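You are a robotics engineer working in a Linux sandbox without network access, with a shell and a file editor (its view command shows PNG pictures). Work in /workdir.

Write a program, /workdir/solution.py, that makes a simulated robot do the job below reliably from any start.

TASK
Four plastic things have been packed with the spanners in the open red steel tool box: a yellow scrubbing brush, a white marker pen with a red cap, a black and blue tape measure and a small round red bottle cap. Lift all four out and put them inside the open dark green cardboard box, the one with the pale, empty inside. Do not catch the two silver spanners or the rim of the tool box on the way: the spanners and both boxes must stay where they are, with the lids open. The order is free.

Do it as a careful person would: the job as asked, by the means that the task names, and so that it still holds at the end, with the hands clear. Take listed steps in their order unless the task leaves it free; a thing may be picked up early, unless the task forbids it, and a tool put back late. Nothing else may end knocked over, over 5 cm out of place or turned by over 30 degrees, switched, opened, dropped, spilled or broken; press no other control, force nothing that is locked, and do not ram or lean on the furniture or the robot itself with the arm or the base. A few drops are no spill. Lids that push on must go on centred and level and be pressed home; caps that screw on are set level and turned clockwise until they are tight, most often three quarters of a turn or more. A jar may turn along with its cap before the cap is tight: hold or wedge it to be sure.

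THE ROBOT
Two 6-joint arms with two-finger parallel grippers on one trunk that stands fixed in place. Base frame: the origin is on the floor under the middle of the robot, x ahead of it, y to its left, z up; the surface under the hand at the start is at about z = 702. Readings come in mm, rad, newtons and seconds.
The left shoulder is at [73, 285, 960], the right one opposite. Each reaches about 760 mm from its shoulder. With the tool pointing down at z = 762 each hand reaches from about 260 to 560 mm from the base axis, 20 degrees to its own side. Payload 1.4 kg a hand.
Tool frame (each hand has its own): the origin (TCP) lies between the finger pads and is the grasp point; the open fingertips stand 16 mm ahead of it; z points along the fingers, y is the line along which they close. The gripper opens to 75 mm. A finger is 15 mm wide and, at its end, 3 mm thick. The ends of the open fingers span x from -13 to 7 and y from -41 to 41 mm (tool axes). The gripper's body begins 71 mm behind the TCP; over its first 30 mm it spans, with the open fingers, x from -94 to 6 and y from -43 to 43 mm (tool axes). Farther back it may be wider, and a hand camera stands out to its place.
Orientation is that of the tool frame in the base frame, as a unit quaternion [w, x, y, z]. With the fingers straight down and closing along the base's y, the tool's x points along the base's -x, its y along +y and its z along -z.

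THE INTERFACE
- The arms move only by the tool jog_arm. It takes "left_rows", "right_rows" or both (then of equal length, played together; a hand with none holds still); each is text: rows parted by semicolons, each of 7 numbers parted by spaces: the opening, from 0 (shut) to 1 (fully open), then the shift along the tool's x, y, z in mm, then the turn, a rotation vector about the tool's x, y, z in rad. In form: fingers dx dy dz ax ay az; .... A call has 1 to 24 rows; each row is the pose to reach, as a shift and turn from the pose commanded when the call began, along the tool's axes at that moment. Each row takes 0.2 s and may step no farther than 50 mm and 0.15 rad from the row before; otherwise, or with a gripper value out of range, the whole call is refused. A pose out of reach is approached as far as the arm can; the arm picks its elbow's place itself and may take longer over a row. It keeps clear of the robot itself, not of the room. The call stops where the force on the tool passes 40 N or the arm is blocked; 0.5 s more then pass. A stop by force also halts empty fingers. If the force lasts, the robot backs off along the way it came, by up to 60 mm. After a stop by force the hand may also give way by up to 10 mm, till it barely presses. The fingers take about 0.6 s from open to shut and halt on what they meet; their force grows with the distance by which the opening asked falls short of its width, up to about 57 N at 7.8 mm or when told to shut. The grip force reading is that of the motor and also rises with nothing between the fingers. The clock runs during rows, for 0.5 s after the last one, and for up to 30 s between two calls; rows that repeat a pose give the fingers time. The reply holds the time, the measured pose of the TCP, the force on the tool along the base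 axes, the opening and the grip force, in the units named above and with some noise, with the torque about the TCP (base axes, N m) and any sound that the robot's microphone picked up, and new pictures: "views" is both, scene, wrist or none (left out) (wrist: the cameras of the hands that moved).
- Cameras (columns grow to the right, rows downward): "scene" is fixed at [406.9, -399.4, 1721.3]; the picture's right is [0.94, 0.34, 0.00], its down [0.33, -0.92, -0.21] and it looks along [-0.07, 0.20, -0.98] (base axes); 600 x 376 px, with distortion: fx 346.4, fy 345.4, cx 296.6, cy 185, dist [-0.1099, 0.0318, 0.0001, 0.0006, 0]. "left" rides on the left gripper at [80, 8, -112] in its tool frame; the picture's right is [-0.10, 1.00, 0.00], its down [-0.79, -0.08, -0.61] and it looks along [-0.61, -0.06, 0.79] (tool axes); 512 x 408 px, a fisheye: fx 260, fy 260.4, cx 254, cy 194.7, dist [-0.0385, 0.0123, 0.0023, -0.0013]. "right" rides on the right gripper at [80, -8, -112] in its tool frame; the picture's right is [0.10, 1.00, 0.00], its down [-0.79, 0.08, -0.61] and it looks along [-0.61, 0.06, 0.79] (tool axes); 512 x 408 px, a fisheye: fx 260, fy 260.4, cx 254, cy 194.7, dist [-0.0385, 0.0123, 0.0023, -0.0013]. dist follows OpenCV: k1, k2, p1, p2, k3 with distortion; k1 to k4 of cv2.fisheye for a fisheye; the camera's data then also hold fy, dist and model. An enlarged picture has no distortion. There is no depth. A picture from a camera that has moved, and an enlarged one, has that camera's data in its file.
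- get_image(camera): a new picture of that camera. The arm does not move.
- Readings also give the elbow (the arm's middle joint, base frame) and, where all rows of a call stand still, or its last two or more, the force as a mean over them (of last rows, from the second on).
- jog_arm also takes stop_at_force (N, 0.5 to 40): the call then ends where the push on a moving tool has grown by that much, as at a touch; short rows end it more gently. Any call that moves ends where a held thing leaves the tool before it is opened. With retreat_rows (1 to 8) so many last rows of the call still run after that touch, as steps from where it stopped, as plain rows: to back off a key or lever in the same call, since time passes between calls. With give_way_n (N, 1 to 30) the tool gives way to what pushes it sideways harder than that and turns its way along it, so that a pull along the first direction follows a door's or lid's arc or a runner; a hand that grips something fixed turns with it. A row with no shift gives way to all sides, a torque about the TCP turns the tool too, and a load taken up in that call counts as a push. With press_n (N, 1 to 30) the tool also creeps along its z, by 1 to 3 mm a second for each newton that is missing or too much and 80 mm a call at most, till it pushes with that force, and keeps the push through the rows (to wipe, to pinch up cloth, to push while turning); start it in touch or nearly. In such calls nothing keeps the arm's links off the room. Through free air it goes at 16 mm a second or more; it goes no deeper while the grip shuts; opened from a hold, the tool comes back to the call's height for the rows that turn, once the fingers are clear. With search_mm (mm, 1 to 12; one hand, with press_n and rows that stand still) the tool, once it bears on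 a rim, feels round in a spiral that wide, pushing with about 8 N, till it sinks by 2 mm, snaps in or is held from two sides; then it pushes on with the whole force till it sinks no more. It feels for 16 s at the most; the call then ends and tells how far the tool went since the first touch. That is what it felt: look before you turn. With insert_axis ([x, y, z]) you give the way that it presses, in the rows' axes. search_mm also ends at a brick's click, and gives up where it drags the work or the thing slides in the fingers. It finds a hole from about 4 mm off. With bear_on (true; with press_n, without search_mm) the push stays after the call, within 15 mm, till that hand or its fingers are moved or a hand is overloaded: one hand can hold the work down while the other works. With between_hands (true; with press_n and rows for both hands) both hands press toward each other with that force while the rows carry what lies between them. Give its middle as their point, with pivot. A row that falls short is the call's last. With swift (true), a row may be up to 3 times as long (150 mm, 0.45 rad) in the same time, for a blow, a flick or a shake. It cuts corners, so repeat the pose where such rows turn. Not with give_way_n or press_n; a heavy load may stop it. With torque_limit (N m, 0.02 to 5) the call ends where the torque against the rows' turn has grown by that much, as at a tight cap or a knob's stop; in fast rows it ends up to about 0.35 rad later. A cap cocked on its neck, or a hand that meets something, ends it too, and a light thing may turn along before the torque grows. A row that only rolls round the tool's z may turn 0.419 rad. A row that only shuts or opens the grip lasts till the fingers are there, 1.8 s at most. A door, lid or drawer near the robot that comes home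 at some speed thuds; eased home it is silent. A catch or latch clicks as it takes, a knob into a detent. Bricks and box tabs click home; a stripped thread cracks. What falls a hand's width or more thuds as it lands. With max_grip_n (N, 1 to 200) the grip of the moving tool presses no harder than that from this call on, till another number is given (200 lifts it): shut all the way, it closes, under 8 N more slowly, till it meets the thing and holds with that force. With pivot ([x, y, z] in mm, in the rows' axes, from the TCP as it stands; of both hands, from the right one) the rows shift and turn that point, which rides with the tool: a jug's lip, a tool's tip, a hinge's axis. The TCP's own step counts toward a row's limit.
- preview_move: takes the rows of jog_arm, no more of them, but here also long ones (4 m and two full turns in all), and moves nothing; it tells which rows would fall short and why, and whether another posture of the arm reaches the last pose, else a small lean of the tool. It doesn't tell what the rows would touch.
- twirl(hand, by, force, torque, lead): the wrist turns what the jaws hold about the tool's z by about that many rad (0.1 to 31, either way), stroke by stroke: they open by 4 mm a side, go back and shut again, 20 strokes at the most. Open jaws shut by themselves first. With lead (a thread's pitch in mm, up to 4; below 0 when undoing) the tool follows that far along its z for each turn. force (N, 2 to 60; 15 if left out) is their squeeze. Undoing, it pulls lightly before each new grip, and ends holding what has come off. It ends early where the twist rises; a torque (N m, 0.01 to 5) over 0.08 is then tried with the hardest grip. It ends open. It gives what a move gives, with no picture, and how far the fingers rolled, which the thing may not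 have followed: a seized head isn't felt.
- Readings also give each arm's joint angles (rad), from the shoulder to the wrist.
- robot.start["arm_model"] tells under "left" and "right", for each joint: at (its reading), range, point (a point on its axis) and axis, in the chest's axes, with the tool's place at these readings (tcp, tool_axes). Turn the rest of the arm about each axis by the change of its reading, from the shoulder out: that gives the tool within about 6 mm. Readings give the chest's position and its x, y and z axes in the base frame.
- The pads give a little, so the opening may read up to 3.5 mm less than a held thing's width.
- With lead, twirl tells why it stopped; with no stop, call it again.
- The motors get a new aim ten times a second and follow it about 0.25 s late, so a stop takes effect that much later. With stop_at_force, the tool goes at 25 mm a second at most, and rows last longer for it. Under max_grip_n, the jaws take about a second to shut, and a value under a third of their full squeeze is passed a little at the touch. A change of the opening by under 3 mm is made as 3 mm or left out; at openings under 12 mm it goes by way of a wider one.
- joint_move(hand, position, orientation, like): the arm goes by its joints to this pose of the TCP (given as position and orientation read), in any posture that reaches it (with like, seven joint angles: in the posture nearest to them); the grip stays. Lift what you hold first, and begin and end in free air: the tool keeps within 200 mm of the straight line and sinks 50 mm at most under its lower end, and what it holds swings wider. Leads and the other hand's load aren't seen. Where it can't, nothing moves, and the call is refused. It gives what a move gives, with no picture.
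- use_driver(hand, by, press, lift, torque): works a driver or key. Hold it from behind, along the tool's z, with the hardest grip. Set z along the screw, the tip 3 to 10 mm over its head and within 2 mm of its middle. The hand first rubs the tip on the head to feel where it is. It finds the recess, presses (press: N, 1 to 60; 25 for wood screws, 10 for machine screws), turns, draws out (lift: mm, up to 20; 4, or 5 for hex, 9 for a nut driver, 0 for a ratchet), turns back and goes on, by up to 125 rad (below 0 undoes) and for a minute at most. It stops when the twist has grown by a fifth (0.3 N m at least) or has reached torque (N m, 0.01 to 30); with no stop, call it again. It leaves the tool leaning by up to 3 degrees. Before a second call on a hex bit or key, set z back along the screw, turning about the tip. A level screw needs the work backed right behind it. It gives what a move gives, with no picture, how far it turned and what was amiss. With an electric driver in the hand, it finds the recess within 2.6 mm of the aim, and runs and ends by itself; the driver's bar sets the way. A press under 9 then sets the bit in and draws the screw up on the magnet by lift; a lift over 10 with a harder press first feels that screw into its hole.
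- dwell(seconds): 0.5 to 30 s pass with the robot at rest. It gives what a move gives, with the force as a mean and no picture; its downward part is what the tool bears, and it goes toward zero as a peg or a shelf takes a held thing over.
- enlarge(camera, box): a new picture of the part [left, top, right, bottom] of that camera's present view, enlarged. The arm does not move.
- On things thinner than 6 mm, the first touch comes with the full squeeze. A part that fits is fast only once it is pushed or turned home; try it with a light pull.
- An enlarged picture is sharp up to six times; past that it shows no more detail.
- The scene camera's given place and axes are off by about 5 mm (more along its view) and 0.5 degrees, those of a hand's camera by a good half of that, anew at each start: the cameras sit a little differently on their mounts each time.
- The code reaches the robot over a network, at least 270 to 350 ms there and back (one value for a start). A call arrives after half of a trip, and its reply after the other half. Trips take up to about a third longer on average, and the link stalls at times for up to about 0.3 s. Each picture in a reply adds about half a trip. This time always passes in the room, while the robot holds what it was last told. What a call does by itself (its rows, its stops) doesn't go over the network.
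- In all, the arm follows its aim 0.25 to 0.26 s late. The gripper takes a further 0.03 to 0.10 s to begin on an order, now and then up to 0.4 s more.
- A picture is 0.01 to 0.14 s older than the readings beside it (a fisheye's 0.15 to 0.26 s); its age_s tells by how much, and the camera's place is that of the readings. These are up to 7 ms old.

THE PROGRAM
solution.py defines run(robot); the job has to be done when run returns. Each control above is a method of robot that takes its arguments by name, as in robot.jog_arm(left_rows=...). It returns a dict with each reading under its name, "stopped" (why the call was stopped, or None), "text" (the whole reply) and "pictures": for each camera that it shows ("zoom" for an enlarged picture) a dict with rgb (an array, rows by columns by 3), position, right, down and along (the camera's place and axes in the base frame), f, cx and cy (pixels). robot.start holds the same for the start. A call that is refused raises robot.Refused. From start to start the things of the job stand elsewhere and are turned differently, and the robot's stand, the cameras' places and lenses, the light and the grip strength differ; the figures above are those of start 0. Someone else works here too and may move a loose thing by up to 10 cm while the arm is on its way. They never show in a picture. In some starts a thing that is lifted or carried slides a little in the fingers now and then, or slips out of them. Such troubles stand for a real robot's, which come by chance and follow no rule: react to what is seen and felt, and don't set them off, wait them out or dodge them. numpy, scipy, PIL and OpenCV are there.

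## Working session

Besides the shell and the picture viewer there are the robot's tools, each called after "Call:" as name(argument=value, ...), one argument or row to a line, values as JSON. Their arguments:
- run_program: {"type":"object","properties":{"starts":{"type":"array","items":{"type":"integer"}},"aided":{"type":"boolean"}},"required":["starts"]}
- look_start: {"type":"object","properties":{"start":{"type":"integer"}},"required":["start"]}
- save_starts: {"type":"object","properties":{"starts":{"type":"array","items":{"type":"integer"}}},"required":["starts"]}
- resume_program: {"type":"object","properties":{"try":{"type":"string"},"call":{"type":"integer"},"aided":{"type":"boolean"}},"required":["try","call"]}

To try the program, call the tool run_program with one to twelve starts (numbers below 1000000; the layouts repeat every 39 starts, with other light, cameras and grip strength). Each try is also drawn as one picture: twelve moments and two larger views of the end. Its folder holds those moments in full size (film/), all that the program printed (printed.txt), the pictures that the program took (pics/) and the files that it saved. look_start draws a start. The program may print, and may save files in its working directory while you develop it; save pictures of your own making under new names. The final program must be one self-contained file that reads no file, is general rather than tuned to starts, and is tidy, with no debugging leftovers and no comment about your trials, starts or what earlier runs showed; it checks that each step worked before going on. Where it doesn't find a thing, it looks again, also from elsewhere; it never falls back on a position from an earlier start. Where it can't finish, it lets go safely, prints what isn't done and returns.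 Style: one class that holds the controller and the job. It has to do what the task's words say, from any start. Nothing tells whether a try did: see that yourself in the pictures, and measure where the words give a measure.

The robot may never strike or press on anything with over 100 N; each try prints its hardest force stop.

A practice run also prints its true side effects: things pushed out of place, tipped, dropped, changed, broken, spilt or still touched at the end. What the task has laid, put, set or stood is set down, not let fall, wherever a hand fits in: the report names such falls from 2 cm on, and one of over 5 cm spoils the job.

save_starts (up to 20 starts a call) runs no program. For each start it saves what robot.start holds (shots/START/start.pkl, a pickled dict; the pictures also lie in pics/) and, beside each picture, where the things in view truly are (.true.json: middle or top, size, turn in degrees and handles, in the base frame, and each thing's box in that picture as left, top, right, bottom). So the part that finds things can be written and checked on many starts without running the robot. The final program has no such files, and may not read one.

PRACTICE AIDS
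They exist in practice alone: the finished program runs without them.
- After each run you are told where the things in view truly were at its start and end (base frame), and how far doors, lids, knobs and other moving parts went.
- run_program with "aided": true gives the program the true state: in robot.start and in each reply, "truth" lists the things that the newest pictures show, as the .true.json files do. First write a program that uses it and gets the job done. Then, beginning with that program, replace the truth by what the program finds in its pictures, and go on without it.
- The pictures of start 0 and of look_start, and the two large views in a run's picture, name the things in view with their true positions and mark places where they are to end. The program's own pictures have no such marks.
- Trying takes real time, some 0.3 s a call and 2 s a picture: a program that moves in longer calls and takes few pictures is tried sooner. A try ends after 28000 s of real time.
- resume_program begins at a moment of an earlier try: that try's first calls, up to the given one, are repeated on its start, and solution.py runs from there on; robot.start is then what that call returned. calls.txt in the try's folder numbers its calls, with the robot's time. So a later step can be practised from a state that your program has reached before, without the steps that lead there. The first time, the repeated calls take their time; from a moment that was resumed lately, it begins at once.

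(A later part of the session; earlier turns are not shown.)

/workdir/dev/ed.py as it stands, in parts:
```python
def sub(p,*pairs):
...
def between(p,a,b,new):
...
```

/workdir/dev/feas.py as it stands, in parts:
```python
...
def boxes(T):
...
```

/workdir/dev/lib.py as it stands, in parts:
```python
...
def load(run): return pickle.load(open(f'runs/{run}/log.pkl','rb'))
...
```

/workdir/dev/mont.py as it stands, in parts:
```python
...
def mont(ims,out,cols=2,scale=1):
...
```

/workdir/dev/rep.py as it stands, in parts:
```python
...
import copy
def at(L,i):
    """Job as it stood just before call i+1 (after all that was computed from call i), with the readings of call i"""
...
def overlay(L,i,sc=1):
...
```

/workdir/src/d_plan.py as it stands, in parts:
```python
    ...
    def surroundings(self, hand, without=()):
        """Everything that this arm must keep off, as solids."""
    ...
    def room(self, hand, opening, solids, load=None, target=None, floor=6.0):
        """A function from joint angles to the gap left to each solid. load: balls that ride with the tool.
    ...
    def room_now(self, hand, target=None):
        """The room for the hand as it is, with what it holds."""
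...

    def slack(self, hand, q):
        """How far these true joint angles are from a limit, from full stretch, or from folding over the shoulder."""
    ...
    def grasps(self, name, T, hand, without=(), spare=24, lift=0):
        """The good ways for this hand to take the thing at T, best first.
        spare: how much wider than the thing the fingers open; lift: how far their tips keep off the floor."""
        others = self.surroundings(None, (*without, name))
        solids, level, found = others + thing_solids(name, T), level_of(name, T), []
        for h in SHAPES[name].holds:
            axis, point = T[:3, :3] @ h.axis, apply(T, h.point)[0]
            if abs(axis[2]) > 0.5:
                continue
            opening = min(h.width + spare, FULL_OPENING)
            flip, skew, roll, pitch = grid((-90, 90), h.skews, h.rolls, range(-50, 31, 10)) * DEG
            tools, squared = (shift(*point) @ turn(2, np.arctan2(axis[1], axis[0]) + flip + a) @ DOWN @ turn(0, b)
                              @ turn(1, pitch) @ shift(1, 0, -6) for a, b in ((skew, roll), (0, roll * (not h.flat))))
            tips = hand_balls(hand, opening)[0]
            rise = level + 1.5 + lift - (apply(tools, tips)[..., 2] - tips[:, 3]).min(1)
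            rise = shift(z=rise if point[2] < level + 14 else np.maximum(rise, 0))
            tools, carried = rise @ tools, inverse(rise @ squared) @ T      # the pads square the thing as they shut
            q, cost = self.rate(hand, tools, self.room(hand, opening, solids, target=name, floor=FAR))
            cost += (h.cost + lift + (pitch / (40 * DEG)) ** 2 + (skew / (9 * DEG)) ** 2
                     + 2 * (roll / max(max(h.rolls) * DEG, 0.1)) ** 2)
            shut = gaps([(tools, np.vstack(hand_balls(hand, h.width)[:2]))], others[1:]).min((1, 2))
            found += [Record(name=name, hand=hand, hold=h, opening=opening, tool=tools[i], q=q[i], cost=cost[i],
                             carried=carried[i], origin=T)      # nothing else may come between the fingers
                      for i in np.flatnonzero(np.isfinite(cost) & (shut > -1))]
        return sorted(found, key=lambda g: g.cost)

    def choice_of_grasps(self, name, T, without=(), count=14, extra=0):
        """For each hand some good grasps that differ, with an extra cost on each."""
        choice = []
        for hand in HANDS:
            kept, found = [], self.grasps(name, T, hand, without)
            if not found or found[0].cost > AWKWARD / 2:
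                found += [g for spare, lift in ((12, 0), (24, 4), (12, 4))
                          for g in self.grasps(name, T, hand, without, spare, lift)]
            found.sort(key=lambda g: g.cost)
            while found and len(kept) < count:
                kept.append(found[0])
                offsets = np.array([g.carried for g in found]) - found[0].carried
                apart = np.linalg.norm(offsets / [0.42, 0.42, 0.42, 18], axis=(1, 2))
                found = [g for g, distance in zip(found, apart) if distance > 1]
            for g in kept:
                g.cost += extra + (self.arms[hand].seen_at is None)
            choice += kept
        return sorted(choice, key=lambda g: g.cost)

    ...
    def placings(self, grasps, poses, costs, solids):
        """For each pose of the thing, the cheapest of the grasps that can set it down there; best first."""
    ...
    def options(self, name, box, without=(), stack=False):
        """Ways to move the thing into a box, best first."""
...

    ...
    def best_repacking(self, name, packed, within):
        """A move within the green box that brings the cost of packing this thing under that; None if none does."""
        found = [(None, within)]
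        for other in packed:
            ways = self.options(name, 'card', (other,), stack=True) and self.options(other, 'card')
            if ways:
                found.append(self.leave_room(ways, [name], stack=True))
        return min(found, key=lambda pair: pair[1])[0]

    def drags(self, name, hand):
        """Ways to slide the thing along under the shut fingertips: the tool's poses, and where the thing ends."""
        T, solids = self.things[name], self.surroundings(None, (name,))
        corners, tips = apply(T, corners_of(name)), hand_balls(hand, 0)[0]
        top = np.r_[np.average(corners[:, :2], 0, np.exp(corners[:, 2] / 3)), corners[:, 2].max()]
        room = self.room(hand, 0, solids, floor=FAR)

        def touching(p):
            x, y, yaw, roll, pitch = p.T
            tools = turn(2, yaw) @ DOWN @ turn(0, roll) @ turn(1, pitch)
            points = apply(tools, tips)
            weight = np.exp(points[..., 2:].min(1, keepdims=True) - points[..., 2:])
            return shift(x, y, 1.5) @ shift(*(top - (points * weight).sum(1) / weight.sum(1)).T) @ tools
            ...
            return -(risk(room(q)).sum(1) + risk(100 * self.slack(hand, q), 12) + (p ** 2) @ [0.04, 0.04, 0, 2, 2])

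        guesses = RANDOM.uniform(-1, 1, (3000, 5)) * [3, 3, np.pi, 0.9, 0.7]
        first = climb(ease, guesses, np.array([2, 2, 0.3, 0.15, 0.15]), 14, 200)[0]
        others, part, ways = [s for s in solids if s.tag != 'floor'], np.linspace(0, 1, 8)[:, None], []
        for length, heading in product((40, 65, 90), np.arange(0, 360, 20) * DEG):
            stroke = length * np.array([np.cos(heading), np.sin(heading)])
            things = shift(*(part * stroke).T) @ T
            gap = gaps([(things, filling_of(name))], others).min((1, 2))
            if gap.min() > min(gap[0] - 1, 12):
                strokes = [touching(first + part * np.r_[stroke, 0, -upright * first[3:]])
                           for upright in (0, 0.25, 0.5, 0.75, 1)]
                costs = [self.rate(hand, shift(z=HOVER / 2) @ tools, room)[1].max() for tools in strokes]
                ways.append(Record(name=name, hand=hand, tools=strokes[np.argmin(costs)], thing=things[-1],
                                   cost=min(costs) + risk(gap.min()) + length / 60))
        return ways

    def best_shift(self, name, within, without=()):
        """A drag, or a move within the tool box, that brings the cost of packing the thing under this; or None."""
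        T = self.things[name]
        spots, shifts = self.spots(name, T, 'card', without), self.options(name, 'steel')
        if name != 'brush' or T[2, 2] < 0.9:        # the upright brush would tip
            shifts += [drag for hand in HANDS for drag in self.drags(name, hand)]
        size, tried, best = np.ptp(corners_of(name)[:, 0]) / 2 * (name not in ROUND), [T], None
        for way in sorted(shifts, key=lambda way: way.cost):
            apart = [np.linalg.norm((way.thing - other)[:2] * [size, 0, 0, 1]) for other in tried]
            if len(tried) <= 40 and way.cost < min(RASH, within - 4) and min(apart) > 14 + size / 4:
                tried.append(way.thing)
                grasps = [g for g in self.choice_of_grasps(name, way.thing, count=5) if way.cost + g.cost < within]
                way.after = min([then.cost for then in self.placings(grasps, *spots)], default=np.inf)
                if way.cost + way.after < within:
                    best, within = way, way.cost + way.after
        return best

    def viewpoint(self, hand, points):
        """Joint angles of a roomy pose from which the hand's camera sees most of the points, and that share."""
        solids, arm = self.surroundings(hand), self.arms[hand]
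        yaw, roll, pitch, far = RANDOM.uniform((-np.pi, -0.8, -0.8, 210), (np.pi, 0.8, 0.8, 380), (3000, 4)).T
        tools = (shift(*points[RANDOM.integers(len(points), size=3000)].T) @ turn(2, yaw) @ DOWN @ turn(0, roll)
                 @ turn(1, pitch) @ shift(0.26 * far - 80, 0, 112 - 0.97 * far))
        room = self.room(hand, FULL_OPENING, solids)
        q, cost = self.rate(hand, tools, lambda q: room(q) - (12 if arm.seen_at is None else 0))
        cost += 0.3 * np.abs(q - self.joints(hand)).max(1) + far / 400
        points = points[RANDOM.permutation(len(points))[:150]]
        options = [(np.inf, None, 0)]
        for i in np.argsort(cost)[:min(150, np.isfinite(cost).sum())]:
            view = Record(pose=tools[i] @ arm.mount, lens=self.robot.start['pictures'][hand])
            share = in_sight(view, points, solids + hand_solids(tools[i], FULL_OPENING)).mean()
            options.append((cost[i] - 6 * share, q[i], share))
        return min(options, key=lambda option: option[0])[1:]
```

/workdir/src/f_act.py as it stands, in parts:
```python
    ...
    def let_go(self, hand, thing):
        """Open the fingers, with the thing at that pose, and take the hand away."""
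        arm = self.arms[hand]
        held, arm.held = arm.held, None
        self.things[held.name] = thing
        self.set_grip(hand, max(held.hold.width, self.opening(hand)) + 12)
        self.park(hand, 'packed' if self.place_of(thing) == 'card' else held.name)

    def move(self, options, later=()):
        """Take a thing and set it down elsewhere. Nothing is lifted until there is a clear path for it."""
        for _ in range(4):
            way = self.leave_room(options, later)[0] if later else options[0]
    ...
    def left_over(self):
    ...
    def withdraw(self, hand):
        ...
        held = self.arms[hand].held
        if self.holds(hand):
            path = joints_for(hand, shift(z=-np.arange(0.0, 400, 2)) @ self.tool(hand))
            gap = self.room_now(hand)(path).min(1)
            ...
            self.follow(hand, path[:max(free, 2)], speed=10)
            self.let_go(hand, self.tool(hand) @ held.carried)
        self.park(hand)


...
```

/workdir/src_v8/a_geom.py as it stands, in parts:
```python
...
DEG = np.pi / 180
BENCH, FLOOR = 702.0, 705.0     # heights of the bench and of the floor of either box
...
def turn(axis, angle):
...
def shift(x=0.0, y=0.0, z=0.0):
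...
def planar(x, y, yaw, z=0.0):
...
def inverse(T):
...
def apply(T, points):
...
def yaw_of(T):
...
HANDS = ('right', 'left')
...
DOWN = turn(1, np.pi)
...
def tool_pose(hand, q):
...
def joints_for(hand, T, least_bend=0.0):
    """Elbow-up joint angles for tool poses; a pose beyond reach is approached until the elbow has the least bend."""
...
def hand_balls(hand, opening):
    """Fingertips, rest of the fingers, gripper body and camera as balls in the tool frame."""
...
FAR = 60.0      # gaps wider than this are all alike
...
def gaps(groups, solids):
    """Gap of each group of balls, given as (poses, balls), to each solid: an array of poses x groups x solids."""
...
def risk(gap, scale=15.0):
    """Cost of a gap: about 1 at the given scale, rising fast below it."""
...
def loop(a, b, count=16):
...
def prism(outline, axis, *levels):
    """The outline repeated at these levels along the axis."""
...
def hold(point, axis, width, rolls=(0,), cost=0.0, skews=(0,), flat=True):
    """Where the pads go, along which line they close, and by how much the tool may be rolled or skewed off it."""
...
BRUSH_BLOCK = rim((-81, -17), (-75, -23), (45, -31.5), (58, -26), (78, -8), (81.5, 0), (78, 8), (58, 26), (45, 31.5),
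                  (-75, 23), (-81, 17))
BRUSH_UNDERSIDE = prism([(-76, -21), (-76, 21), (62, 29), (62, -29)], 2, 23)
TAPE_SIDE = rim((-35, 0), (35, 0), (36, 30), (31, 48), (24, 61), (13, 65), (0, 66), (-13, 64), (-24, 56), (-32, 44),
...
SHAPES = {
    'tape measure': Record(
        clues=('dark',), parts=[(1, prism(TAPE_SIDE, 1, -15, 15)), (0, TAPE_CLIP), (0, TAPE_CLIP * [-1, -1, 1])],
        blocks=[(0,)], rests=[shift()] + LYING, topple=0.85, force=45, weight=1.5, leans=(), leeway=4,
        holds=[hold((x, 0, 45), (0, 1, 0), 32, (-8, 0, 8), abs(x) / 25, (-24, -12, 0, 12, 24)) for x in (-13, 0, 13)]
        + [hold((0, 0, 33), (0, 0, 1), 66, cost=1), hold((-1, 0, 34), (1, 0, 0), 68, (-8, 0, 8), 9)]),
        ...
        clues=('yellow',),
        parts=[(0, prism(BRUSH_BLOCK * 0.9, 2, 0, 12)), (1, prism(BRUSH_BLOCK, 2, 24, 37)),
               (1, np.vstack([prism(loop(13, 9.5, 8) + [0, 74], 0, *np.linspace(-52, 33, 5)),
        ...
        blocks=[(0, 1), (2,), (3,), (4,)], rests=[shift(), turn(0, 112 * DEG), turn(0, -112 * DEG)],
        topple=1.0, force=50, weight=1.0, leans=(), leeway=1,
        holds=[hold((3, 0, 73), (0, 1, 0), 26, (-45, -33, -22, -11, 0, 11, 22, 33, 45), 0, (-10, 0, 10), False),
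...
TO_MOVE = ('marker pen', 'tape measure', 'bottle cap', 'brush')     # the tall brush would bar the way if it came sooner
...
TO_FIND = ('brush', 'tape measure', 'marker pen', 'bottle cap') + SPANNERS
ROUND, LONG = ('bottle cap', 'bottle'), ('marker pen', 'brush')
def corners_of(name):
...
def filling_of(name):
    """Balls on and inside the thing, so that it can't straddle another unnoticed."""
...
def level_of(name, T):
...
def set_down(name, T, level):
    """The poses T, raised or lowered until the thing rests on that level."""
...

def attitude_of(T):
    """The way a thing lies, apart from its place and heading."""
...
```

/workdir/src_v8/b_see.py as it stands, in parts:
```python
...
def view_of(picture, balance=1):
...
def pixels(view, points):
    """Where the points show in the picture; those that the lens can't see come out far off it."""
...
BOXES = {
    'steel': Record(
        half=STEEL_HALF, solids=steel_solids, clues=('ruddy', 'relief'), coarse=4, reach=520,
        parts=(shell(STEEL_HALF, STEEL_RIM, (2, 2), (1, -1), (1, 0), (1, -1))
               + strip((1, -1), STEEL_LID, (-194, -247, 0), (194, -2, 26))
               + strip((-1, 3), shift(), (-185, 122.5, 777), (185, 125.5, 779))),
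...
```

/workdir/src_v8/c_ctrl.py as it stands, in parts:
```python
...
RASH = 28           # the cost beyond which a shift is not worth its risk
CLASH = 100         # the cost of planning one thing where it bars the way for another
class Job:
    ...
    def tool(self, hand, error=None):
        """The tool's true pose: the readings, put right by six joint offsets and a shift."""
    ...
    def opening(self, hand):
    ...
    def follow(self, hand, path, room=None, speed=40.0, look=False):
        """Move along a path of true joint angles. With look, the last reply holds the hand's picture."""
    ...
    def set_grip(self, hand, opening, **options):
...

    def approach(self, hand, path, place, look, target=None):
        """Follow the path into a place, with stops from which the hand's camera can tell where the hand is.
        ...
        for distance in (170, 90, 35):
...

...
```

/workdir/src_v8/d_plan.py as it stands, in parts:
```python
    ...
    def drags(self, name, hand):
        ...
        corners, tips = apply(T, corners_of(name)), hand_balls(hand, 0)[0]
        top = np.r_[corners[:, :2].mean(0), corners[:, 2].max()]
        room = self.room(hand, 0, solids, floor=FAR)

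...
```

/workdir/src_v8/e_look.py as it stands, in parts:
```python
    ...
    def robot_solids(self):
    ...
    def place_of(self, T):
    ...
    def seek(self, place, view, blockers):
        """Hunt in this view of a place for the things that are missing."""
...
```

```bash
cd /workdir && cat > /tmp/e2.py <<'EOF'
from ed import *
between('a_geom', "        parts=[(0, prism(BRUSH_BLOCK * 0.9, 2, 0, 12))", "        topple=1.0, force=50",
"""        parts=[(0, prism(BRUSH_BLOCK * 0.9, 2, 0, 12)), (1, prism(BRUSH_BLOCK, 2, 24, 35)),
               (1, prism(BRUSH_HANDLE, 0, *np.linspace(-52, 35, 5))),
               (1, np.vstack([prism(loop(9, 12, 6) - [63, 0], 2, 36, 68), prism(BRUSH_HANDLE, 0, -52)])),
               (1, np.vstack([prism(loop(9, 12, 6) + [50, 0], 2, 36, 64), prism(BRUSH_HANDLE, 0, 35)])),
               (0, BRUSH_UNDERSIDE)],
        blocks=[(0, 1), (2,), (3,), (4,)],
        rests=[shift()] + [turn(0, side * 100 * DEG) @ turn(2, side * 4 * DEG) for side in (1, -1)],
""")
sub('a_geom', "BRUSH_UNDERSIDE = ", "BRUSH_HANDLE = loop(13, 9.5, 8) + [0, 74]\nBRUSH_UNDERSIDE = ")
sub('d_plan', "            rise = level + 1.5 + lift - (", "            rise = level + 1.5 + min(lift, point[2] - level - 4) - (")
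sub('d_plan', "((12, 0), (24, 4), (12, 4))", "((12, 0), (24, 4), (12, 4), (24, 9))")
sub('d_plan', """            gap = gaps([(things, filling_of(name))], others).min((1, 2))
            if gap.min() > min(gap[0] - 1, 12):
""", """            gap = gaps([(things, filling_of(name))], others)[:, 0]
            if (gap > np.minimum(gap[0] - 1, 12)).all():
""")
sub('d_plan', "cost=min(costs) + risk(gap.min()) + length / 60", "cost=min(costs) + risk(gap[4:].min()) + length / 60")
EOF
cat dev/ed.py; ./py /tmp/e2.py; grep -n -A12 "'brush': Record" src/a_geom.py
```

```text
def sub(p,*pairs):
    p='/workdir/src/'+p.replace('.py','')+'.py';s=open(p).read()
    for a,b in zip(pairs[::2],pairs[1::2]):
        assert s.count(a)==1,(s.count(a),a)
        s=s.replace(a,b)
    open(p,'w').write(s)
def between(p,a,b,new):
    p='/workdir/src/'+p.replace('.py','')+'.py';s=open(p).read();i=s.index(a);j=s.index(b,i) if b else len(s)
    open(p,'w').write(s[:i]+new+s[j:])
331:    'brush': Record(
332-        clues=('yellow',),
333-        parts=[(0, prism(BRUSH_BLOCK * 0.9, 2, 0, 12)), (1, prism(BRUSH_BLOCK, 2, 24, 35)),
334-               (1, prism(BRUSH_HANDLE, 0, *np.linspace(-52, 35, 5))),
335-               (1, np.vstack([prism(loop(9, 12, 6) - [63, 0], 2, 36, 68), prism(BRUSH_HANDLE, 0, -52)])),
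336-               (1, np.vstack([prism(loop(9, 12, 6) + [50, 0], 2, 36, 64), prism(BRUSH_HANDLE, 0, 35)])),
337-               (0, BRUSH_UNDERSIDE)],
338-        blocks=[(0, 1), (2,), (3,), (4,)],
339-        rests=[shift()] + [turn(0, side * 100 * DEG) @ turn(2, side * 4 * DEG) for side in (1, -1)],
340-        topple=1.0, force=50, weight=1.0, leans=(), leeway=1,
341-        holds=[hold((3, 0, 73), (0, 1, 0), 26, (-45, -33, -22, -11, 0, 11, 22, 33, 45), 0, (-10, 0, 10), False),
342-               hold((0, 0, 74), (0, 0, 1), 20, (-30, -15, 0, 15, 30), 1, flat=False)]
343-        + [hold((-3, y, 19), (0, 0, 1), 37, (-24, -12, 0, 12, 24), 1, flat=False) for y in (-18, 18)]),
```

```bash
cd /workdir && cat > dev/t_s2.py <<'EOF'
"""plan from a logged state (the thing is hunted afresh): name RUN:call ..."""
from rep import *
from multiprocessing import Pool
name=sys.argv[1]
def state(a):
    run,i=a.split(':');i=int(i);L=load(run);J=at(L,i);J.things.pop(name,None)
    j=max(k for k in range(i+1) if L[k][0]=='enlarge' and np.abs(pixels(view_of(L[k][2]['pictures']['zoom']),J.boxes['steel'][:3,3]+[0,0,740])-[300,188]).max()<130)
    v=view_of(L[j][2]['pictures']['zoom'],J.balance['scene']);J.odds[name]=1.0
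    J.charts['steel']=Record(view=v,frame=J.boxes['steel']@shift(z=FLOOR),half=BOXES['steel'].half,suspect=None)
    J.seek('steel',v,J.robot_solids()+J.surroundings(None,TO_FIND)[1:])
    return J
def one(a):
    J=state(a);T=J.things[name];t=time.time();out=[a]
    packed=[n for n in TO_MOVE if n not in J.left_over()]
    out.append(('packed',packed,'pose',T[:3,3],round(T[2,2],2)))
    out.append([(g.hand[0],round(float(g.cost),1),g.hold.width) for g in J.choice_of_grasps(name,T)][:8])
    f=lambda o:(len(o),o and (round(float(o[0].grasp.cost),1),round(float(o[0].cost),1)))
    out.append(('floor',f(J.options(name,'card')),'stack',f(J.options(name,'card',stack=True)),'empty',f(J.options(name,'card',packed)),'steel',f(J.options(name,'steel'))))
    for h in HANDS: out.append((h,sorted([round(float(w.cost),1) for w in J.drags(name,h)])[:12]))
    for wo in ((),packed):
        w=J.best_shift(name,CLASH,wo);out.append((w and (hasattr(w,'tools'),round(w.cost,1),round(w.after,1),(w.thing-T)[:2,3]),round(time.time()-t,1)))
    return out
if __name__=='__main__':
    with Pool(2) as p:
        for r in p.imap(one,sys.argv[2:]): print(*r,sep='\n   ',flush=True)
EOF
./py dev/t_s2.py 'tape measure' 023_start3924:34 023_start3911:73; ./py dev/t_s2.py brush 023_start3920:94 022_start3931:218 023_start3925:129 012_start64:118
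```

```text
023_start3924:34
   ('packed', ['marker pen'], 'pose', array([475.3, -52.3, 720. ]), np.float64(0.0))
   [('r', 16.5, 66), ('l', 19.5, 66)]
   ('floor', (0, []), 'stack', (143, (16.5, 51.0)), 'empty', (286, (16.5, 17.9)), 'steel', (138, (16.5, 18.1)))
   ('right', [36.1, 37.4, 39.0, inf, inf, inf, inf, inf])
   ('left', [25.8, 36.1, 36.1, 36.1, 36.3, 36.6, 36.7, 36.8])
   ((False, np.float64(21.8), np.float64(26.0), array([-71.1,  83.3])), 14.9)
   ((False, np.float64(18.1), np.float64(4.8), array([-53.1, 116.7])), 18.1)
023_start3911:73
   ('packed', ['marker pen', 'bottle cap', 'brush'], 'pose', array([643.9,  69.1, 705. ]), np.float64(1.0))
   []
   ('floor', (0, []), 'stack', (0, []), 'empty', (0, []), 'steel', (0, []))
   ('right', [2.8, 3.0, 3.3, 4.1, 4.7, 5.5, 8.5])
   ('left', [20.0, 20.5, 21.3, inf, inf, inf, inf])
   ((True, np.float64(3.0), np.float64(14.4), array([-32.5, -56.3])), 11.2)
   ((True, np.float64(3.0), np.float64(2.8), array([-32.5, -56.3])), 14.0)
023_start3920:94
   ('packed', ['marker pen', 'tape measure', 'bottle cap'], 'pose', array([664.2, 162.9, 738.9]), np.float64(-0.17))
   [('l', 13.1, 37), ('l', 17.7, 37), ('l', 33.6, 37)]
   ('floor', (0, []), 'stack', (0, []), 'empty', (0, []), 'steel', (37, (13.1, 23.0)))
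   ('right', [])
   ('left', [])
   (None, 10.1)
   ((False, np.float64(24.0), np.float64(8.1), array([-193.5,   19.1])), 14.5)
022_start3931:218
   ('packed', ['marker pen', 'tape measure', 'bottle cap'], 'pose', array([605.9, -51. , 738.9]), np.float64(-0.17))
   [('r', 7.3, 37), ('r', 7.4, 37), ('r', 9.9, 37)]
   ('floor', (0, []), 'stack', (0, []), 'empty', (144, (7.3, 12.1)), 'steel', (69, (7.3, 10.9)))
   ('right', [])
   ('left', [])
   (None, 8.5)
   ((False, np.float64(17.9), np.float64(4.6), array([-182.1,  -16.7])), 11.4)
023_start3925:129
   ('packed', ['tape measure', 'bottle cap'], 'pose', array([490.8,  48.4, 738.9]), np.float64(-0.17))
   [('l', 3.2, 37), ('l', 5.1, 37), ('r', 5.7, 37), ('r', 5.8, 37), ('r', 6.1, 37), ('l', 7.3, 37), ('l', 9.7, 37), ('r', 9.8, 37)]
   ('floor', (0, []), 'stack', (0, []), 'empty', (184, (6.1, 8.5)), 'steel', (1, (3.2, 54.5)))
   ('right', [])
   ('left', [])
   (None, 3.6)
   (None, 5.1)
012_start64:118
   ('packed', ['marker pen', 'tape measure', 'bottle cap'], 'pose', array([468.2,  61.2, 738.9]), np.float64(-0.17))
   [('l', 3.4, 37), ('r', 4.6, 37), ('r', 5.4, 37), ('l', 7.3, 37), ('l', 15.2, 37)]
   ('floor', (0, []), 'stack', (22, (4.6, 72.4)), 'empty', (184, (4.6, 7.4)), 'steel', (59, (3.4, 6.7)))
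   ('right', [])
   ('left', [])
   (None, 5.3)
   ((False, np.float64(6.7), np.float64(9.6), array([-22.7,  -1.2])), 7.0)
```

```bash
cd /workdir && grep -E "^\[(22[5-9]|23[0-9]|24[0-3]) " runs/023_start3925/debug.txt | grep -v recheck | cut -c1-150; ./py - <<'EOF'
from rep import *
L=load('023_start3925')
idx=[i for i in range(226,243) if L[i][2].get('pictures')]
print(idx)
for i in range(231,239): print(i,L[i][2]['right_position'],L[i][2]['right_wrist_force'],L[i][2]['right_opening'])
mont([overlay(L,i,1) for i in idx[:6]],'v/a.png',3)
EOF
```

```text
[225 1106s] map steel False [608.7  76.8] 0.02 0.99
[225 1106s] found brush steel [466.7  38.3 748.1] -62.61 -0.37
[225 1106s] found bottle cap card [ 634.4 -309.7  716. ] 25.13 1.0
[225 1106s] pack [('brus', 21.4), ('mark', 16.2)] 198.03
[225 1106s] pack [('brus', 19.9), ('mark', 15.9)] 189.93
[225 1106s] move brush right 6.63 19.92 width 37 to [ 524.4 -260.5  748.1]
[228 1143s] register 407 [ 1.8 -1.2 -0.5]
[229 1146s] register 392 [ 0.7 -0.2  0.2]
[231 1151s] grip brush 37.4 [ 0.5  0.8 -0.3]
[233 1158s] box [ 5.5 -6.5 -4.5] 0.96
[233 1158s] load [ 4.   7.7 -3.3  0.8 29.9] 0.73
[233 1158s] landing [0. 0. 0.] [8.1 8.1 8.1 8.1 8.1]
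[234 1161s] box [-1.4  0.7  1.3] 0.95
[234 1161s] load [ 4.2 -0.6 -0.3  2.  27.4] 0.64
[234 1161s] landing [0. 0. 0.] [8.1 8.1 8.1 8.1 8.1]
[234 1161s] straight down True
[237 1168s] PRINT Trouble: the right arm is 40 mm off its path
[237 1168s] 
[237 1168s] landing [ 0. -0. -0.] [20.7 20.7 20.7 20.7 20.7]
[239 1183s] register 217 [ 4.  -5.5 -4.7]
[239 1183s] load [ 7.   0.9  5.7  0.  26. ] 0.64
[239 1183s] landing [ 0. -0. -0.] [20.7 20.7 20.7 20.7 20.7]
[240 1186s] register 247 [ 0.7 -0.9  0. ]
[240 1186s] load [ 4.   3.2  8.6  1.1 28. ] 0.67
[240 1186s] landing [ 0. -0. -0.] [20.7 20.7 20.7 20.7 20.7]
[240 1186s] straight down True
[243 1193s] put brush [ 8.8  2.6 17.9] [0.8, -0.6, 7.1] 35.1
[228, 229, 233, 234, 239, 240]
231 [481.3, 61.2, 773.0] [-1.0, -0.3, 0.0] 37.4
232 [588.7, -64.0, 1038.8] [2.4, 1.3, 0.7] 36.4
233 [546.6, -289.9, 870.6] [-3.7, -0.6, -0.3] 36.4
234 [545.2, -290.0, 818.7] [-3.0, -0.4, 1.8] 36.4
235 [551.6, -288.9, 800.9] [-4.5, 0.2, 7.0] 35.6
236 [552.1, -289.1, 799.5] [1.5, 2.7, 9.2] 35.6
237 [555.5, -291.2, 795.2] [-5.0, 1.4, 12.5] 35.4
238 [572.9, -169.8, 1014.8] [7.9, 3.0, 1.3] 35.4
```

View /workdir/v/a.png

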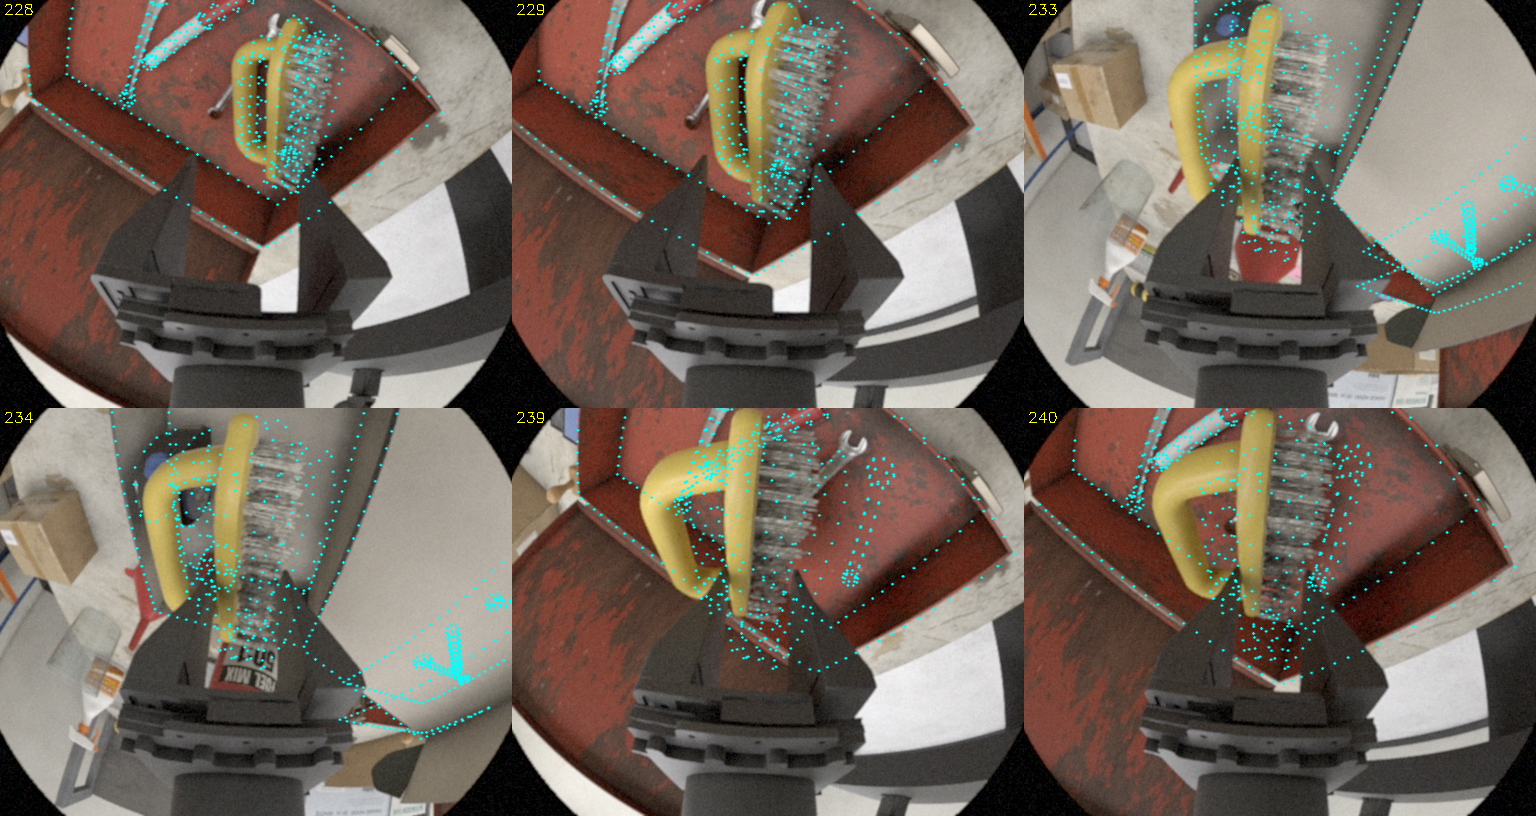

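```bash
cd /workdir && cat > /tmp/e3.py <<'EOF'
from ed import *
sub('a_geom', "(0, 0, 1), 37, (-24, -12, 0, 12, 24), 1, flat=False) for y", "(0, 0, 1), 37, (-30, -20, -10, 0, 10, 20, 30), 1) for y")
sub('a_geom', '''def attitude_of(T):''', '''def settled(name, T):
    """The pose in which the thing comes to rest if it is let go at T."""
    rest = max(SHAPES[name].rests, key=lambda rest: rest[2] @ T[2])
    return set_down(name, planar(*T[:2, 3], yaw_of(T) - yaw_of(rest)) @ rest, FLOOR)


def attitude_of(T):''')
sub('d_plan', """            tools, squared = (shift(*point) @ turn(2, np.arctan2(axis[1], axis[0]) + flip + a) @ DOWN @ turn(0, b)
                              @ turn(1, pitch) @ shift(1, 0, -6) for a, b in ((skew, roll), (0, roll * (not h.flat))))
""", """            square = np.sign(flip) * np.arcsin(axis[2]) if h.flat else roll
            tools, squared = (shift(*point) @ turn(2, np.arctan2(axis[1], axis[0]) + flip + a) @ DOWN @ turn(0, b)
                              @ turn(1, pitch) @ shift(1, 0, -6) for a, b in ((skew, roll), (0, square)))
""")
sub('d_plan', "np.average(corners[:, :2], 0, np.exp(corners[:, 2] / 3))", "corners[:, :2].mean(0)")
between('d_plan', "    def best_shift(", "    def viewpoint(", '''    def rightings(self, name):
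        """Ways to set the toppled brush down in the tool box so nearly upright that it rocks onto its bristles."""
        T = self.things[name]
        grasps = self.choice_of_grasps(name, T)
        return [way for tilt in np.sign(T[2, 1]) * np.array([12, 22]) * DEG
                for way in self.placings(grasps, *self.spots(name, turn(0, tilt), 'steel'))]

    def best_shift(self, name, within, without=()):
        """A drag, or a move within the tool box, that brings the cost of packing the thing under this; or None."""
        T = self.things[name]
        shifts, spots, tried, best = self.options(name, 'steel'), {}, [T], None
        if name != 'brush':
            shifts += [drag for hand in HANDS for drag in self.drags(name, hand)]
        elif T[2, 2] < 0.9:
            shifts = self.rightings(name) or shifts
        size = np.ptp(corners_of(name)[:, 0]) / 2 * (name not in ROUND)
        for way in sorted(shifts, key=lambda way: way.cost):
            end = settled(name, way.thing)
            apart = [np.linalg.norm((end - other)[:2] * [size, 0, size, 1]) for other in tried]
            if len(tried) <= 40 and way.cost < min(RASH, within - 4) and min(apart) > 14 + size / 4:
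                tried.append(end)
                spots = spots or self.spots(name, end, 'card', without)
                grasps = [g for g in self.choice_of_grasps(name, end, count=5) if way.cost + g.cost < within]
                way.after = min([then.cost for then in self.placings(grasps, *spots)], default=np.inf)
                if way.cost + way.after < within:
                    best, within = way, way.cost + way.after
        return best

''')
sub('d_plan', "shifts, spots, tried, best = self.options(name, 'steel'), {}, [T], None", "shifts, spots, tried, best = self.options(name, 'steel'), None, [T], None")
EOF
./py /tmp/e3.py; cat >> dev/t_s2.py <<'EOF'
EOF
sed -i "s|    for h in HANDS: out.append((h,sorted.*|    if name=='brush': out.append(('rightings',[(w.grasp.hand[0],w.grasp.hold.width,round(float(w.grasp.cost)),round(float(w.cost)),round(np.arccos(w.thing[2,2])/DEG),round(np.arccos(-w.tool[2,2])/DEG)) for w in sorted(J.rightings(name),key=lambda w:w.cost)[:24:4]]))|" dev/t_s2.py; ./py dev/t_s2.py brush 023_start3920:94 022_start3931:218 023_start3925:129 012_start64:118
```

```text
023_start3920:94
   ('packed', ['marker pen', 'tape measure', 'bottle cap'], 'pose', array([664.2, 162.9, 738.9]), np.float64(-0.17))
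   [('l', 9.4, 37), ('l', 10.6, 37), ('l', 15.7, 37), ('l', 15.9, 37), ('l', 16.5, 37)]
   ('floor', (0, []), 'stack', (0, []), 'empty', (94, (10.6, 22.2)), 'steel', (63, (9.4, 13.9)))
   ('rightings', [('l', 37, 9, 21, 22, 68), ('l', 37, 9, 25, 22, 68), ('l', 37, 9, 37, 22, 69), ('l', 37, 9, 48, 22, 69), ('l', 37, 9, 52, 22, 69), ('l', 37, 9, 56, 22, 69)])
   ((False, np.float64(21.5), np.float64(14.3), array([12.1, -2.7])), 9.1)
   ((False, np.float64(21.5), np.float64(5.0), array([12.1, -2.7])), 11.9)
022_start3931:218
   ('packed', ['marker pen', 'tape measure', 'bottle cap'], 'pose', array([605.9, -51. , 738.9]), np.float64(-0.17))
   [('r', 5.5, 37), ('r', 6.5, 37), ('r', 14.2, 37)]
   ('floor', (0, []), 'stack', (0, []), 'empty', (192, (5.5, 8.2)), 'steel', (72, (6.5, 9.5)))
   ('rightings', [('r', 37, 6, 33, 22, 68), ('r', 37, 7, 54, 22, 69)])
   (None, 6.8)
   (None, 9.3)
023_start3925:129
   ('packed', ['tape measure', 'bottle cap'], 'pose', array([490.8,  48.4, 738.9]), np.float64(-0.17))
   [('l', 3.2, 37), ('l', 5.1, 37), ('r', 5.4, 37), ('r', 6.0, 37), ('l', 7.1, 37), ('r', 7.4, 37), ('r', 8.9, 37)]
   ('floor', (0, []), 'stack', (0, []), 'empty', (192, (5.4, 7.7)), 'steel', (1, (3.2, 55.1)))
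   ('rightings', [])
   (None, 5.7)
   (None, 7.6)
012_start64:118
   ('packed', ['marker pen', 'tape measure', 'bottle cap'], 'pose', array([468. ,  61.3, 738.9]), np.float64(-0.17))
   [('l', 3.4, 37), ('r', 4.2, 37), ('r', 4.9, 37), ('l', 6.8, 37)]
   ('floor', (0, []), 'stack', (22, (4.2, 71.8)), 'empty', (192, (4.2, 6.1)), 'steel', (49, (3.4, 6.3)))
   ('rightings', [('l', 37, 3, 18, 22, 68), ('l', 37, 3, 26, 22, 68), ('l', 37, 3, 44, 22, 68), ('r', 37, 5, 55, 22, 69), ('l', 37, 3, 63, 22, 68)])
   (None, 3.5)
   (None, 5.1)
```

```bash
cd /workdir && cat > /tmp/t.py <<'EOF'
import sys;sys.argv=['x','brush']
from t_s2 import *
for a in ['023_start3920:94','022_start3931:218','023_start3925:129','012_start64:118']:
    J=state(a);T=J.things['brush'];B=inverse(J.boxes['steel']);G=J.choice_of_grasps('brush',T)
    print(a,{n[:5]:np.round([*(B@P)[:2,3],yaw_of(P)/DEG]).tolist() for n,P in J.things.items() if J.place_of(P)=='steel'},J.boxes['steel'][:2,3])
    for tilt,rise in ((22,0),(22,5),(26,0),(26,5),(18,8)):
        poses,costs,solids=J.spots('brush',turn(0,np.sign(T[2,1])*tilt*DEG),'steel')
        W=J.placings(G,shift(z=rise)@poses,costs,solids)
        if not W: print(tilt,rise,len(poses),'none');continue
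        w=W[0];g=w.grasp;gap=J.room(g.hand,49,solids,floor=FAR)(w.q)[0]
        print(tilt,rise,len(poses),len(W),round(w.cost-g.cost,1),np.round([*(B@w.thing)[:2,3],yaw_of(w.thing)/DEG]),[(s.tag,round(float(x))) for s,x in zip(solids,gap) if x<25],round(float(J.slack(g.hand,w.q)),2),round(float(risk(gaps([(w.thing[None],filling_of('brush'))],solids[1:])[0,0]+1).sum()),1))
EOF
./py /tmp/t.py
```

```text
023_start3920:94 {'long ': [58.0, 19.0, -90.0], 'short': [-58.0, -8.0, -87.0], 'brush': [93.0, -8.0, -89.0]} [571.1 171.1]
22 0 268 31 12.1 [105. -11. -90.] [('floor', 12), ('steel', 18), ('steel', 18), ('steel', 24), ('long spanner', 10), ('long spanner', 21)] 0.43 2.0
22 5 268 44 8.3 [105.  11. -90.] [('floor', 15), ('steel', 15), ('steel', 14), ('steel', 20), ('long spanner', 11), ('long spanner', 23)] 0.39 1.6
26 0 286 59 7.0 [121.  11. -90.] [('floor', 16), ('steel', 17), ('steel', 15), ('steel', 21), ('long spanner', 11), ('long spanner', 17)] 0.38 1.2
26 5 286 70 5.2 [121.  11. -90.] [('floor', 21), ('steel', 18), ('steel', 15), ('steel', 22), ('long spanner', 16), ('long spanner', 21)] 0.38 1.1
18 8 255 25 11.6 [107.  11. -90.] [('floor', 10), ('steel', 22), ('steel', 15), ('steel', 14), ('steel', 20), ('long spanner', 9), ('long spanner', 20)] 0.4 1.5
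022_start3931:218 {'long ': [54.0, 18.0, -90.0], 'short': [-57.0, -10.0, -93.0], 'brush': [99.0, 5.0, -88.0]} [506.7 -56.7]
22 0 266 7 27.8 [105. -11. -90.] [('floor', 7), ('steel', 8), ('steel', 5), ('long spanner', 9), ('long spanner', 10)] 0.25 1.6
22 5 266 31 15.4 [105. -11. -90.] [('floor', 12), ('steel', 8), ('steel', 9), ('long spanner', 14), ('long spanner', 15)] 0.25 1.3
26 0 297 57 11.1 [104.  11. -90.] [('floor', 15), ('steel', 11), ('steel', 15), ('long spanner', 14), ('long spanner', 17)] 0.2 1.4
26 5 297 70 8.7 [104.  11. -90.] [('floor', 20), ('steel', 15), ('steel', 18), ('long spanner', 19), ('long spanner', 22)] 0.2 1.2
18 8 252 8 27.1 [ 117.    1. -120.] [('floor', 8), ('steel', 9), ('steel', 14), ('long spanner', 7), ('long spanner', 20)] 0.53 7.8
023_start3925:129 {'long ': [56.0, 18.0, -91.0], 'marke': [-2.0, 13.0, -52.0], 'short': [-109.0, -16.0, -63.0], 'brush': [-118.0, -29.0, -66.0]} [608.6  76.9]
22 0 150 none
22 5 150 none
26 0 157 2 25.2 [120. -29. -60.] [('floor', 19), ('steel', 18), ('steel', 19), ('card lid', 11), ('card lid', 11), ('long spanner', 17), ('long spanner', 12), ('marker pen', 6)] 0.17 7.7
26 5 157 34 14.6 [104.  11. -90.] [('floor', 23), ('steel', 24), ('long spanner', 18), ('long spanner', 23), ('marker pen', 6)] 0.3 1.4
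18 8 138 none
012_start64:118 {'long ': [55.0, 18.0, -90.0], 'short': [-48.0, -7.0, -96.0], 'brush': [-138.0, -10.0, -62.0]} [605.6  72.5]
22 0 259 18 15.1 [105.  11. -89.] [('floor', 11), ('steel', 13), ('steel', 17), ('long spanner', 8), ('long spanner', 13)] 0.3 1.7
22 5 259 30 9.1 [105. -11. -89.] [('floor', 14), ('steel', 23), ('steel', 11), ('steel', 15), ('long spanner', 11), ('long spanner', 16)] 0.36 1.3
26 0 288 50 7.5 [104. -11. -89.] [('floor', 16), ('steel', 23), ('steel', 14), ('steel', 17), ('long spanner', 11), ('long spanner', 16)] 0.33 1.5
26 5 288 58 5.1 [104. -11. -89.] [('floor', 21), ('steel', 23), ('steel', 18), ('steel', 20), ('long spanner', 16), ('long spanner', 21)] 0.34 1.2
18 8 249 16 14.3 [107.  11. -89.] [('floor', 11), ('steel', 11), ('steel', 16), ('long spanner', 10), ('long spanner', 14)] 0.33 1.3
```

```bash
cd /workdir && cat > /tmp/e4.py <<'EOF'
from ed import *
between('d_plan', "        grasps = self.choice_of_grasps(name, T)\n        return [way for tilt", "    def best_shift(", """        tilted = turn(0, np.sign(T[2, 1]) * 26 * DEG)
        return self.placings(self.choice_of_grasps(name, T), *self.spots(name, tilted, 'steel'))

""")
sub('f_act', """        self.set_grip(hand, max(held.hold.width, self.opening(hand)) + 12)
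""", """        self.set_grip(hand, max(held.hold.width, self.opening(hand)) + 12)
        if self.tool(hand)[2, 2] > -0.5:        # a finger lies under the thing, and is drawn out lengthwise
            room = self.room(hand, self.opening(hand), self.surroundings(hand, (held.name,)))
            self.glide(hand, self.tool(hand) @ shift(z=-np.arange(0.0, 50, 2)), room)
            self.things[held.name] = settled(held.name, thing)
""")
between('f_act', "            path = joints_for(hand, shift(z=-np.arange(0.0, 400, 2))", "            self.let_go(hand, self.tool(hand) @ held.carried)", """            self.glide(hand, shift(z=-np.arange(0.0, 400, 2)) @ self.tool(hand), self.room_now(hand))
""")
sub('c_ctrl', """    def approach(self, hand""", """    def glide(self, hand, tools, room):
        \"\"\"Take the tool slowly through these poses, as far as there is room.\"\"\"
        path = joints_for(hand, tools)
        gap = room(path).min(1)
        free = np.cumprod((gap > min(gap[0] - 2, 6)) & (self.slack(hand, path) > 0)).sum()
        self.follow(hand, path[:max(free, 2)], speed=10)

    def approach(self, hand""")
sub('a_geom', """    return set_down(name, planar(*T[:2, 3], yaw_of(T) - yaw_of(rest)) @ rest, FLOOR)""", """    return set_down(name, planar(*T[:2, 3], yaw_of(T) - yaw_of(rest)) @ rest, level_of(name, T))""")
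EOF
./py /tmp/e4.py;  ./py dev/t_s2.py brush 023_start3920:94 022_start3931:218 023_start3925:129 012_start64:118; grep -n "def work_on" -A24 src/f_act.py
```

```text
023_start3920:94
   ('packed', ['marker pen', 'tape measure', 'bottle cap'], 'pose', array([664.2, 162.9, 738.9]), np.float64(-0.17))
   [('l', 9.4, 37), ('l', 10.6, 37), ('l', 15.7, 37), ('l', 15.9, 37), ('l', 16.5, 37)]
   ('floor', (0, []), 'stack', (0, []), 'empty', (94, (10.6, 22.2)), 'steel', (63, (9.4, 13.9)))
   ('rightings', [('l', 37, 9, 16, 26, 64), ('l', 37, 9, 19, 26, 64), ('l', 37, 9, 20, 26, 64), ('l', 37, 11, 26, 26, 65), ('l', 37, 11, 28, 26, 65), ('l', 37, 9, 40, 26, 65)])
   ((False, np.float64(16.4), np.float64(14.8), array([27.8, 19.5])), 6.1)
   ((False, np.float64(16.4), np.float64(5.4), array([27.8, 19.5])), 7.8)
022_start3931:218
   ('packed', ['marker pen', 'tape measure', 'bottle cap'], 'pose', array([605.9, -51. , 738.9]), np.float64(-0.17))
   [('r', 5.5, 37), ('r', 6.5, 37), ('r', 14.2, 37)]
   ('floor', (0, []), 'stack', (0, []), 'empty', (192, (5.5, 8.2)), 'steel', (72, (6.5, 9.5)))
   ('rightings', [('r', 37, 6, 17, 26, 64), ('r', 37, 6, 19, 26, 64), ('r', 37, 6, 20, 26, 64), ('r', 37, 7, 23, 26, 65), ('r', 37, 6, 24, 26, 64), ('r', 37, 7, 27, 26, 66)])
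   (None, 5.8)
   ((False, np.float64(16.6), np.float64(3.3), array([4.4, 5.7])), 7.8)
023_start3925:129
   ('packed', ['tape measure', 'bottle cap'], 'pose', array([490.9,  48.2, 738.9]), np.float64(-0.17))
   [('l', 3.2, 37), ('l', 5.1, 37), ('r', 5.4, 37), ('r', 6.0, 37), ('l', 7.0, 37), ('r', 7.3, 37), ('r', 8.9, 37)]
   ('floor', (0, []), 'stack', (0, []), 'empty', (192, (5.4, 7.7)), 'steel', (1, (3.2, 55.1)))
   ('rightings', [('r', 37, 6, 31, 26, 64)])
   (None, 3.2)
   (None, 4.0)
012_start64:118
   ('packed', ['marker pen', 'tape measure', 'bottle cap'], 'pose', array([467.9,  61.5, 738.9]), np.float64(-0.17))
   [('l', 3.4, 37), ('r', 4.2, 37), ('r', 4.9, 37), ('l', 6.8, 37)]
   ('floor', (0, []), 'stack', (22, (4.2, 71.8)), 'empty', (192, (4.2, 6.1)), 'steel', (49, (3.4, 6.3)))
   ('rightings', [('l', 37, 3, 11, 26, 64), ('l', 37, 3, 13, 26, 64), ('l', 37, 3, 15, 26, 64), ('l', 37, 3, 27, 26, 64), ('l', 37, 3, 35, 26, 64), ('l', 37, 3, 37, 26, 65)])
   ((False, np.float64(13.9), np.float64(15.4), array([137.1,   0.2])), 2.6)
   ((False, np.float64(13.9), np.float64(6.3), array([137.1,   0.2])), 3.6)
149:    def work_on(self, name, later):
150-        """One step toward getting this thing into the green box; False if there is none."""
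151-        packed = [other for other in TO_MOVE if other not in self.left_over()]
152-        options, patient, first = self.options(name, 'card'), self.shifts[name] < 3, None
153-        if options and later:       # a rough plan for all, to be refined below
154-            options = self.options(name, 'card', stack=self.leave_room(options, later)[1] > CLASH)
155-        if not options or patient and options[0].grasp.cost > AWKWARD:
156-            first = self.best_shift(name, options[0].cost + 4 if options else CLASH)
157-        if not first and not options:
158-            options = self.options(name, 'card', stack=True)
159-            if not options and not self.options(name, 'card', packed):      # it would not go into an empty box either
160-                first = self.best_shift(name, CLASH, packed)
161-            elif patient:
162-                first = self.best_repacking(name, packed, min([2 * CLASH] + [way.cost for way in options]))
163-        if first:
164-            self.shifts[name] += 1
165-            self.drag(first) if hasattr(first, 'tools') else self.move([first])
166-        elif options:
167-            self.move(options, later)
168-        return bool(first or options)
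169-
170-    def advance(self):
171-        """Work on the first thing that allows it; one that has given trouble goes to the back."""
172-        todo = sorted(self.left_over(), key=lambda name: self.tries[name] // 4)
173-        for name in todo:
```

```bash
cd /workdir && cat > /tmp/e5.py <<'EOF'
from ed import *
between('d_plan', "        shifts, spots, tried, best = self.options", "        size = np.ptp(corners_of(name)[:, 0]) / 2 * (name not in ROUND)", """        shifts = self.rightings(name) if self.needs_righting(name) else self.options(name, 'steel')
        if name != 'brush':
            shifts += [drag for hand in HANDS for drag in self.drags(name, hand)]
        spots, tried, best = None, [T], None
""")
sub('d_plan', "    def rightings(self, name):", """    def needs_righting(self, name):
        return name == 'brush' and self.things[name][2, 2] < 0.9

    def rightings(self, name):""")
between('f_act', "            if not options and not self.options(name, 'card', packed):", "        if first:\n            self.shifts", """            if self.needs_righting(name) or not options and not self.options(name, 'card', packed):
                first = self.best_shift(name, CLASH, packed)        # needed whatever else is moved
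            if patient and not first:
                first = self.best_repacking(name, packed, min([2 * CLASH] + [way.cost for way in options]))
""")
sub('d_plan', """        for other in packed:
            ways = self.options(name, 'card', (other,), stack=True) and""", """        for other in packed:
            ways = self.options(name, 'card', (other,), stack=True) and""")
EOF
./py /tmp/e5.py; ./py - <<'EOF'
from rep import *
L=load('023_start3911')
for i in range(74,86):
    J=at(L,i);r=L[i][2]
    if 'right_position' in r:
        T=J.tool('right');tips=apply(T,hand_balls('right',0)[0]);k=tips[:,2].argmin()
        aim=shift(*J.arms['right'].error[6:])@tool_pose('right',J.arms['right'].aim+J.arms['right'].error[:6])
        print(i,L[i][0],len(L[i][1].get('right_rows','').split(';')),T[:3,3],'tip',tips[k],'aim-now',(aim-T)[:3,3],r['right_wrist_force'],list(r.get('pictures') or []))
idx=[i for i in range(74,86) if L[i][2].get('pictures')]
mont([overlay(L,i,1) for i in idx[:3]],'v/a.png',3)
EOF
```

```text
74 jog_arm 1 [ 136.2 -493.9 1070.4] tip [ 135.3 -495.8 1055.3] aim-now [-0.2 -0.8  0. ] [0.9, -0.4, 0.9] []
75 jog_arm 15 [ 631.7 -383.9  991.5] tip [ 639.9 -383.5  978.6] aim-now [ 3.8  1.1 -0.3] [-6.7, 1.0, -1.9] []
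76 jog_arm 14 [670.9  15.4 862. ] tip [678.1  23.2 851. ] aim-now [-1.6  2.5 -6.9] [-9.7, -4.0, 1.5] ['right']
77 jog_arm 4 [652.3  51.4 820.7] tip [658.5  59.6 809.4] aim-now [-3.9  2.9 -7.8] [-6.6, -3.3, 1.1] ['right']
78 jog_arm 5 [635.8  60.8 792.6] tip [641.   68.8 780.7] aim-now [ -6.4   0.9 -11.6] [-2.8, -1.5, 1.8] []
79 jog_arm 6 [641.   64.1 789.5] tip [646.6  72.4 778. ] aim-now [-10.8  -2.3 -25.8] [-5.7, -4.3, 4.5] []
80 jog_arm 20 [590.  -17.5 768.3] tip [595.2  -9.5 756.4] aim-now [ 1.2 -0.6  9. ] [4.5, 2.5, -3.3] []
81 jog_arm 7 [590.  -17.6 795.2] tip [595.3  -9.5 783.4] aim-now [-0.1 -0.8  8. ] [1.8, 2.4, -2.7] []
82 jog_arm 14 [ 535.3 -390.   997.5] tip [ 542.1 -389.2  983.9] aim-now [-3.4 -1.8  2.9] [7.3, -1.8, 1.5] []
83 jog_arm 14 [ 137.8 -498.3 1071.6] tip [ 139.7 -499.2 1056.5] aim-now [-3.4  2.8 -1.2] [2.1, -1.3, 2.0] []
```

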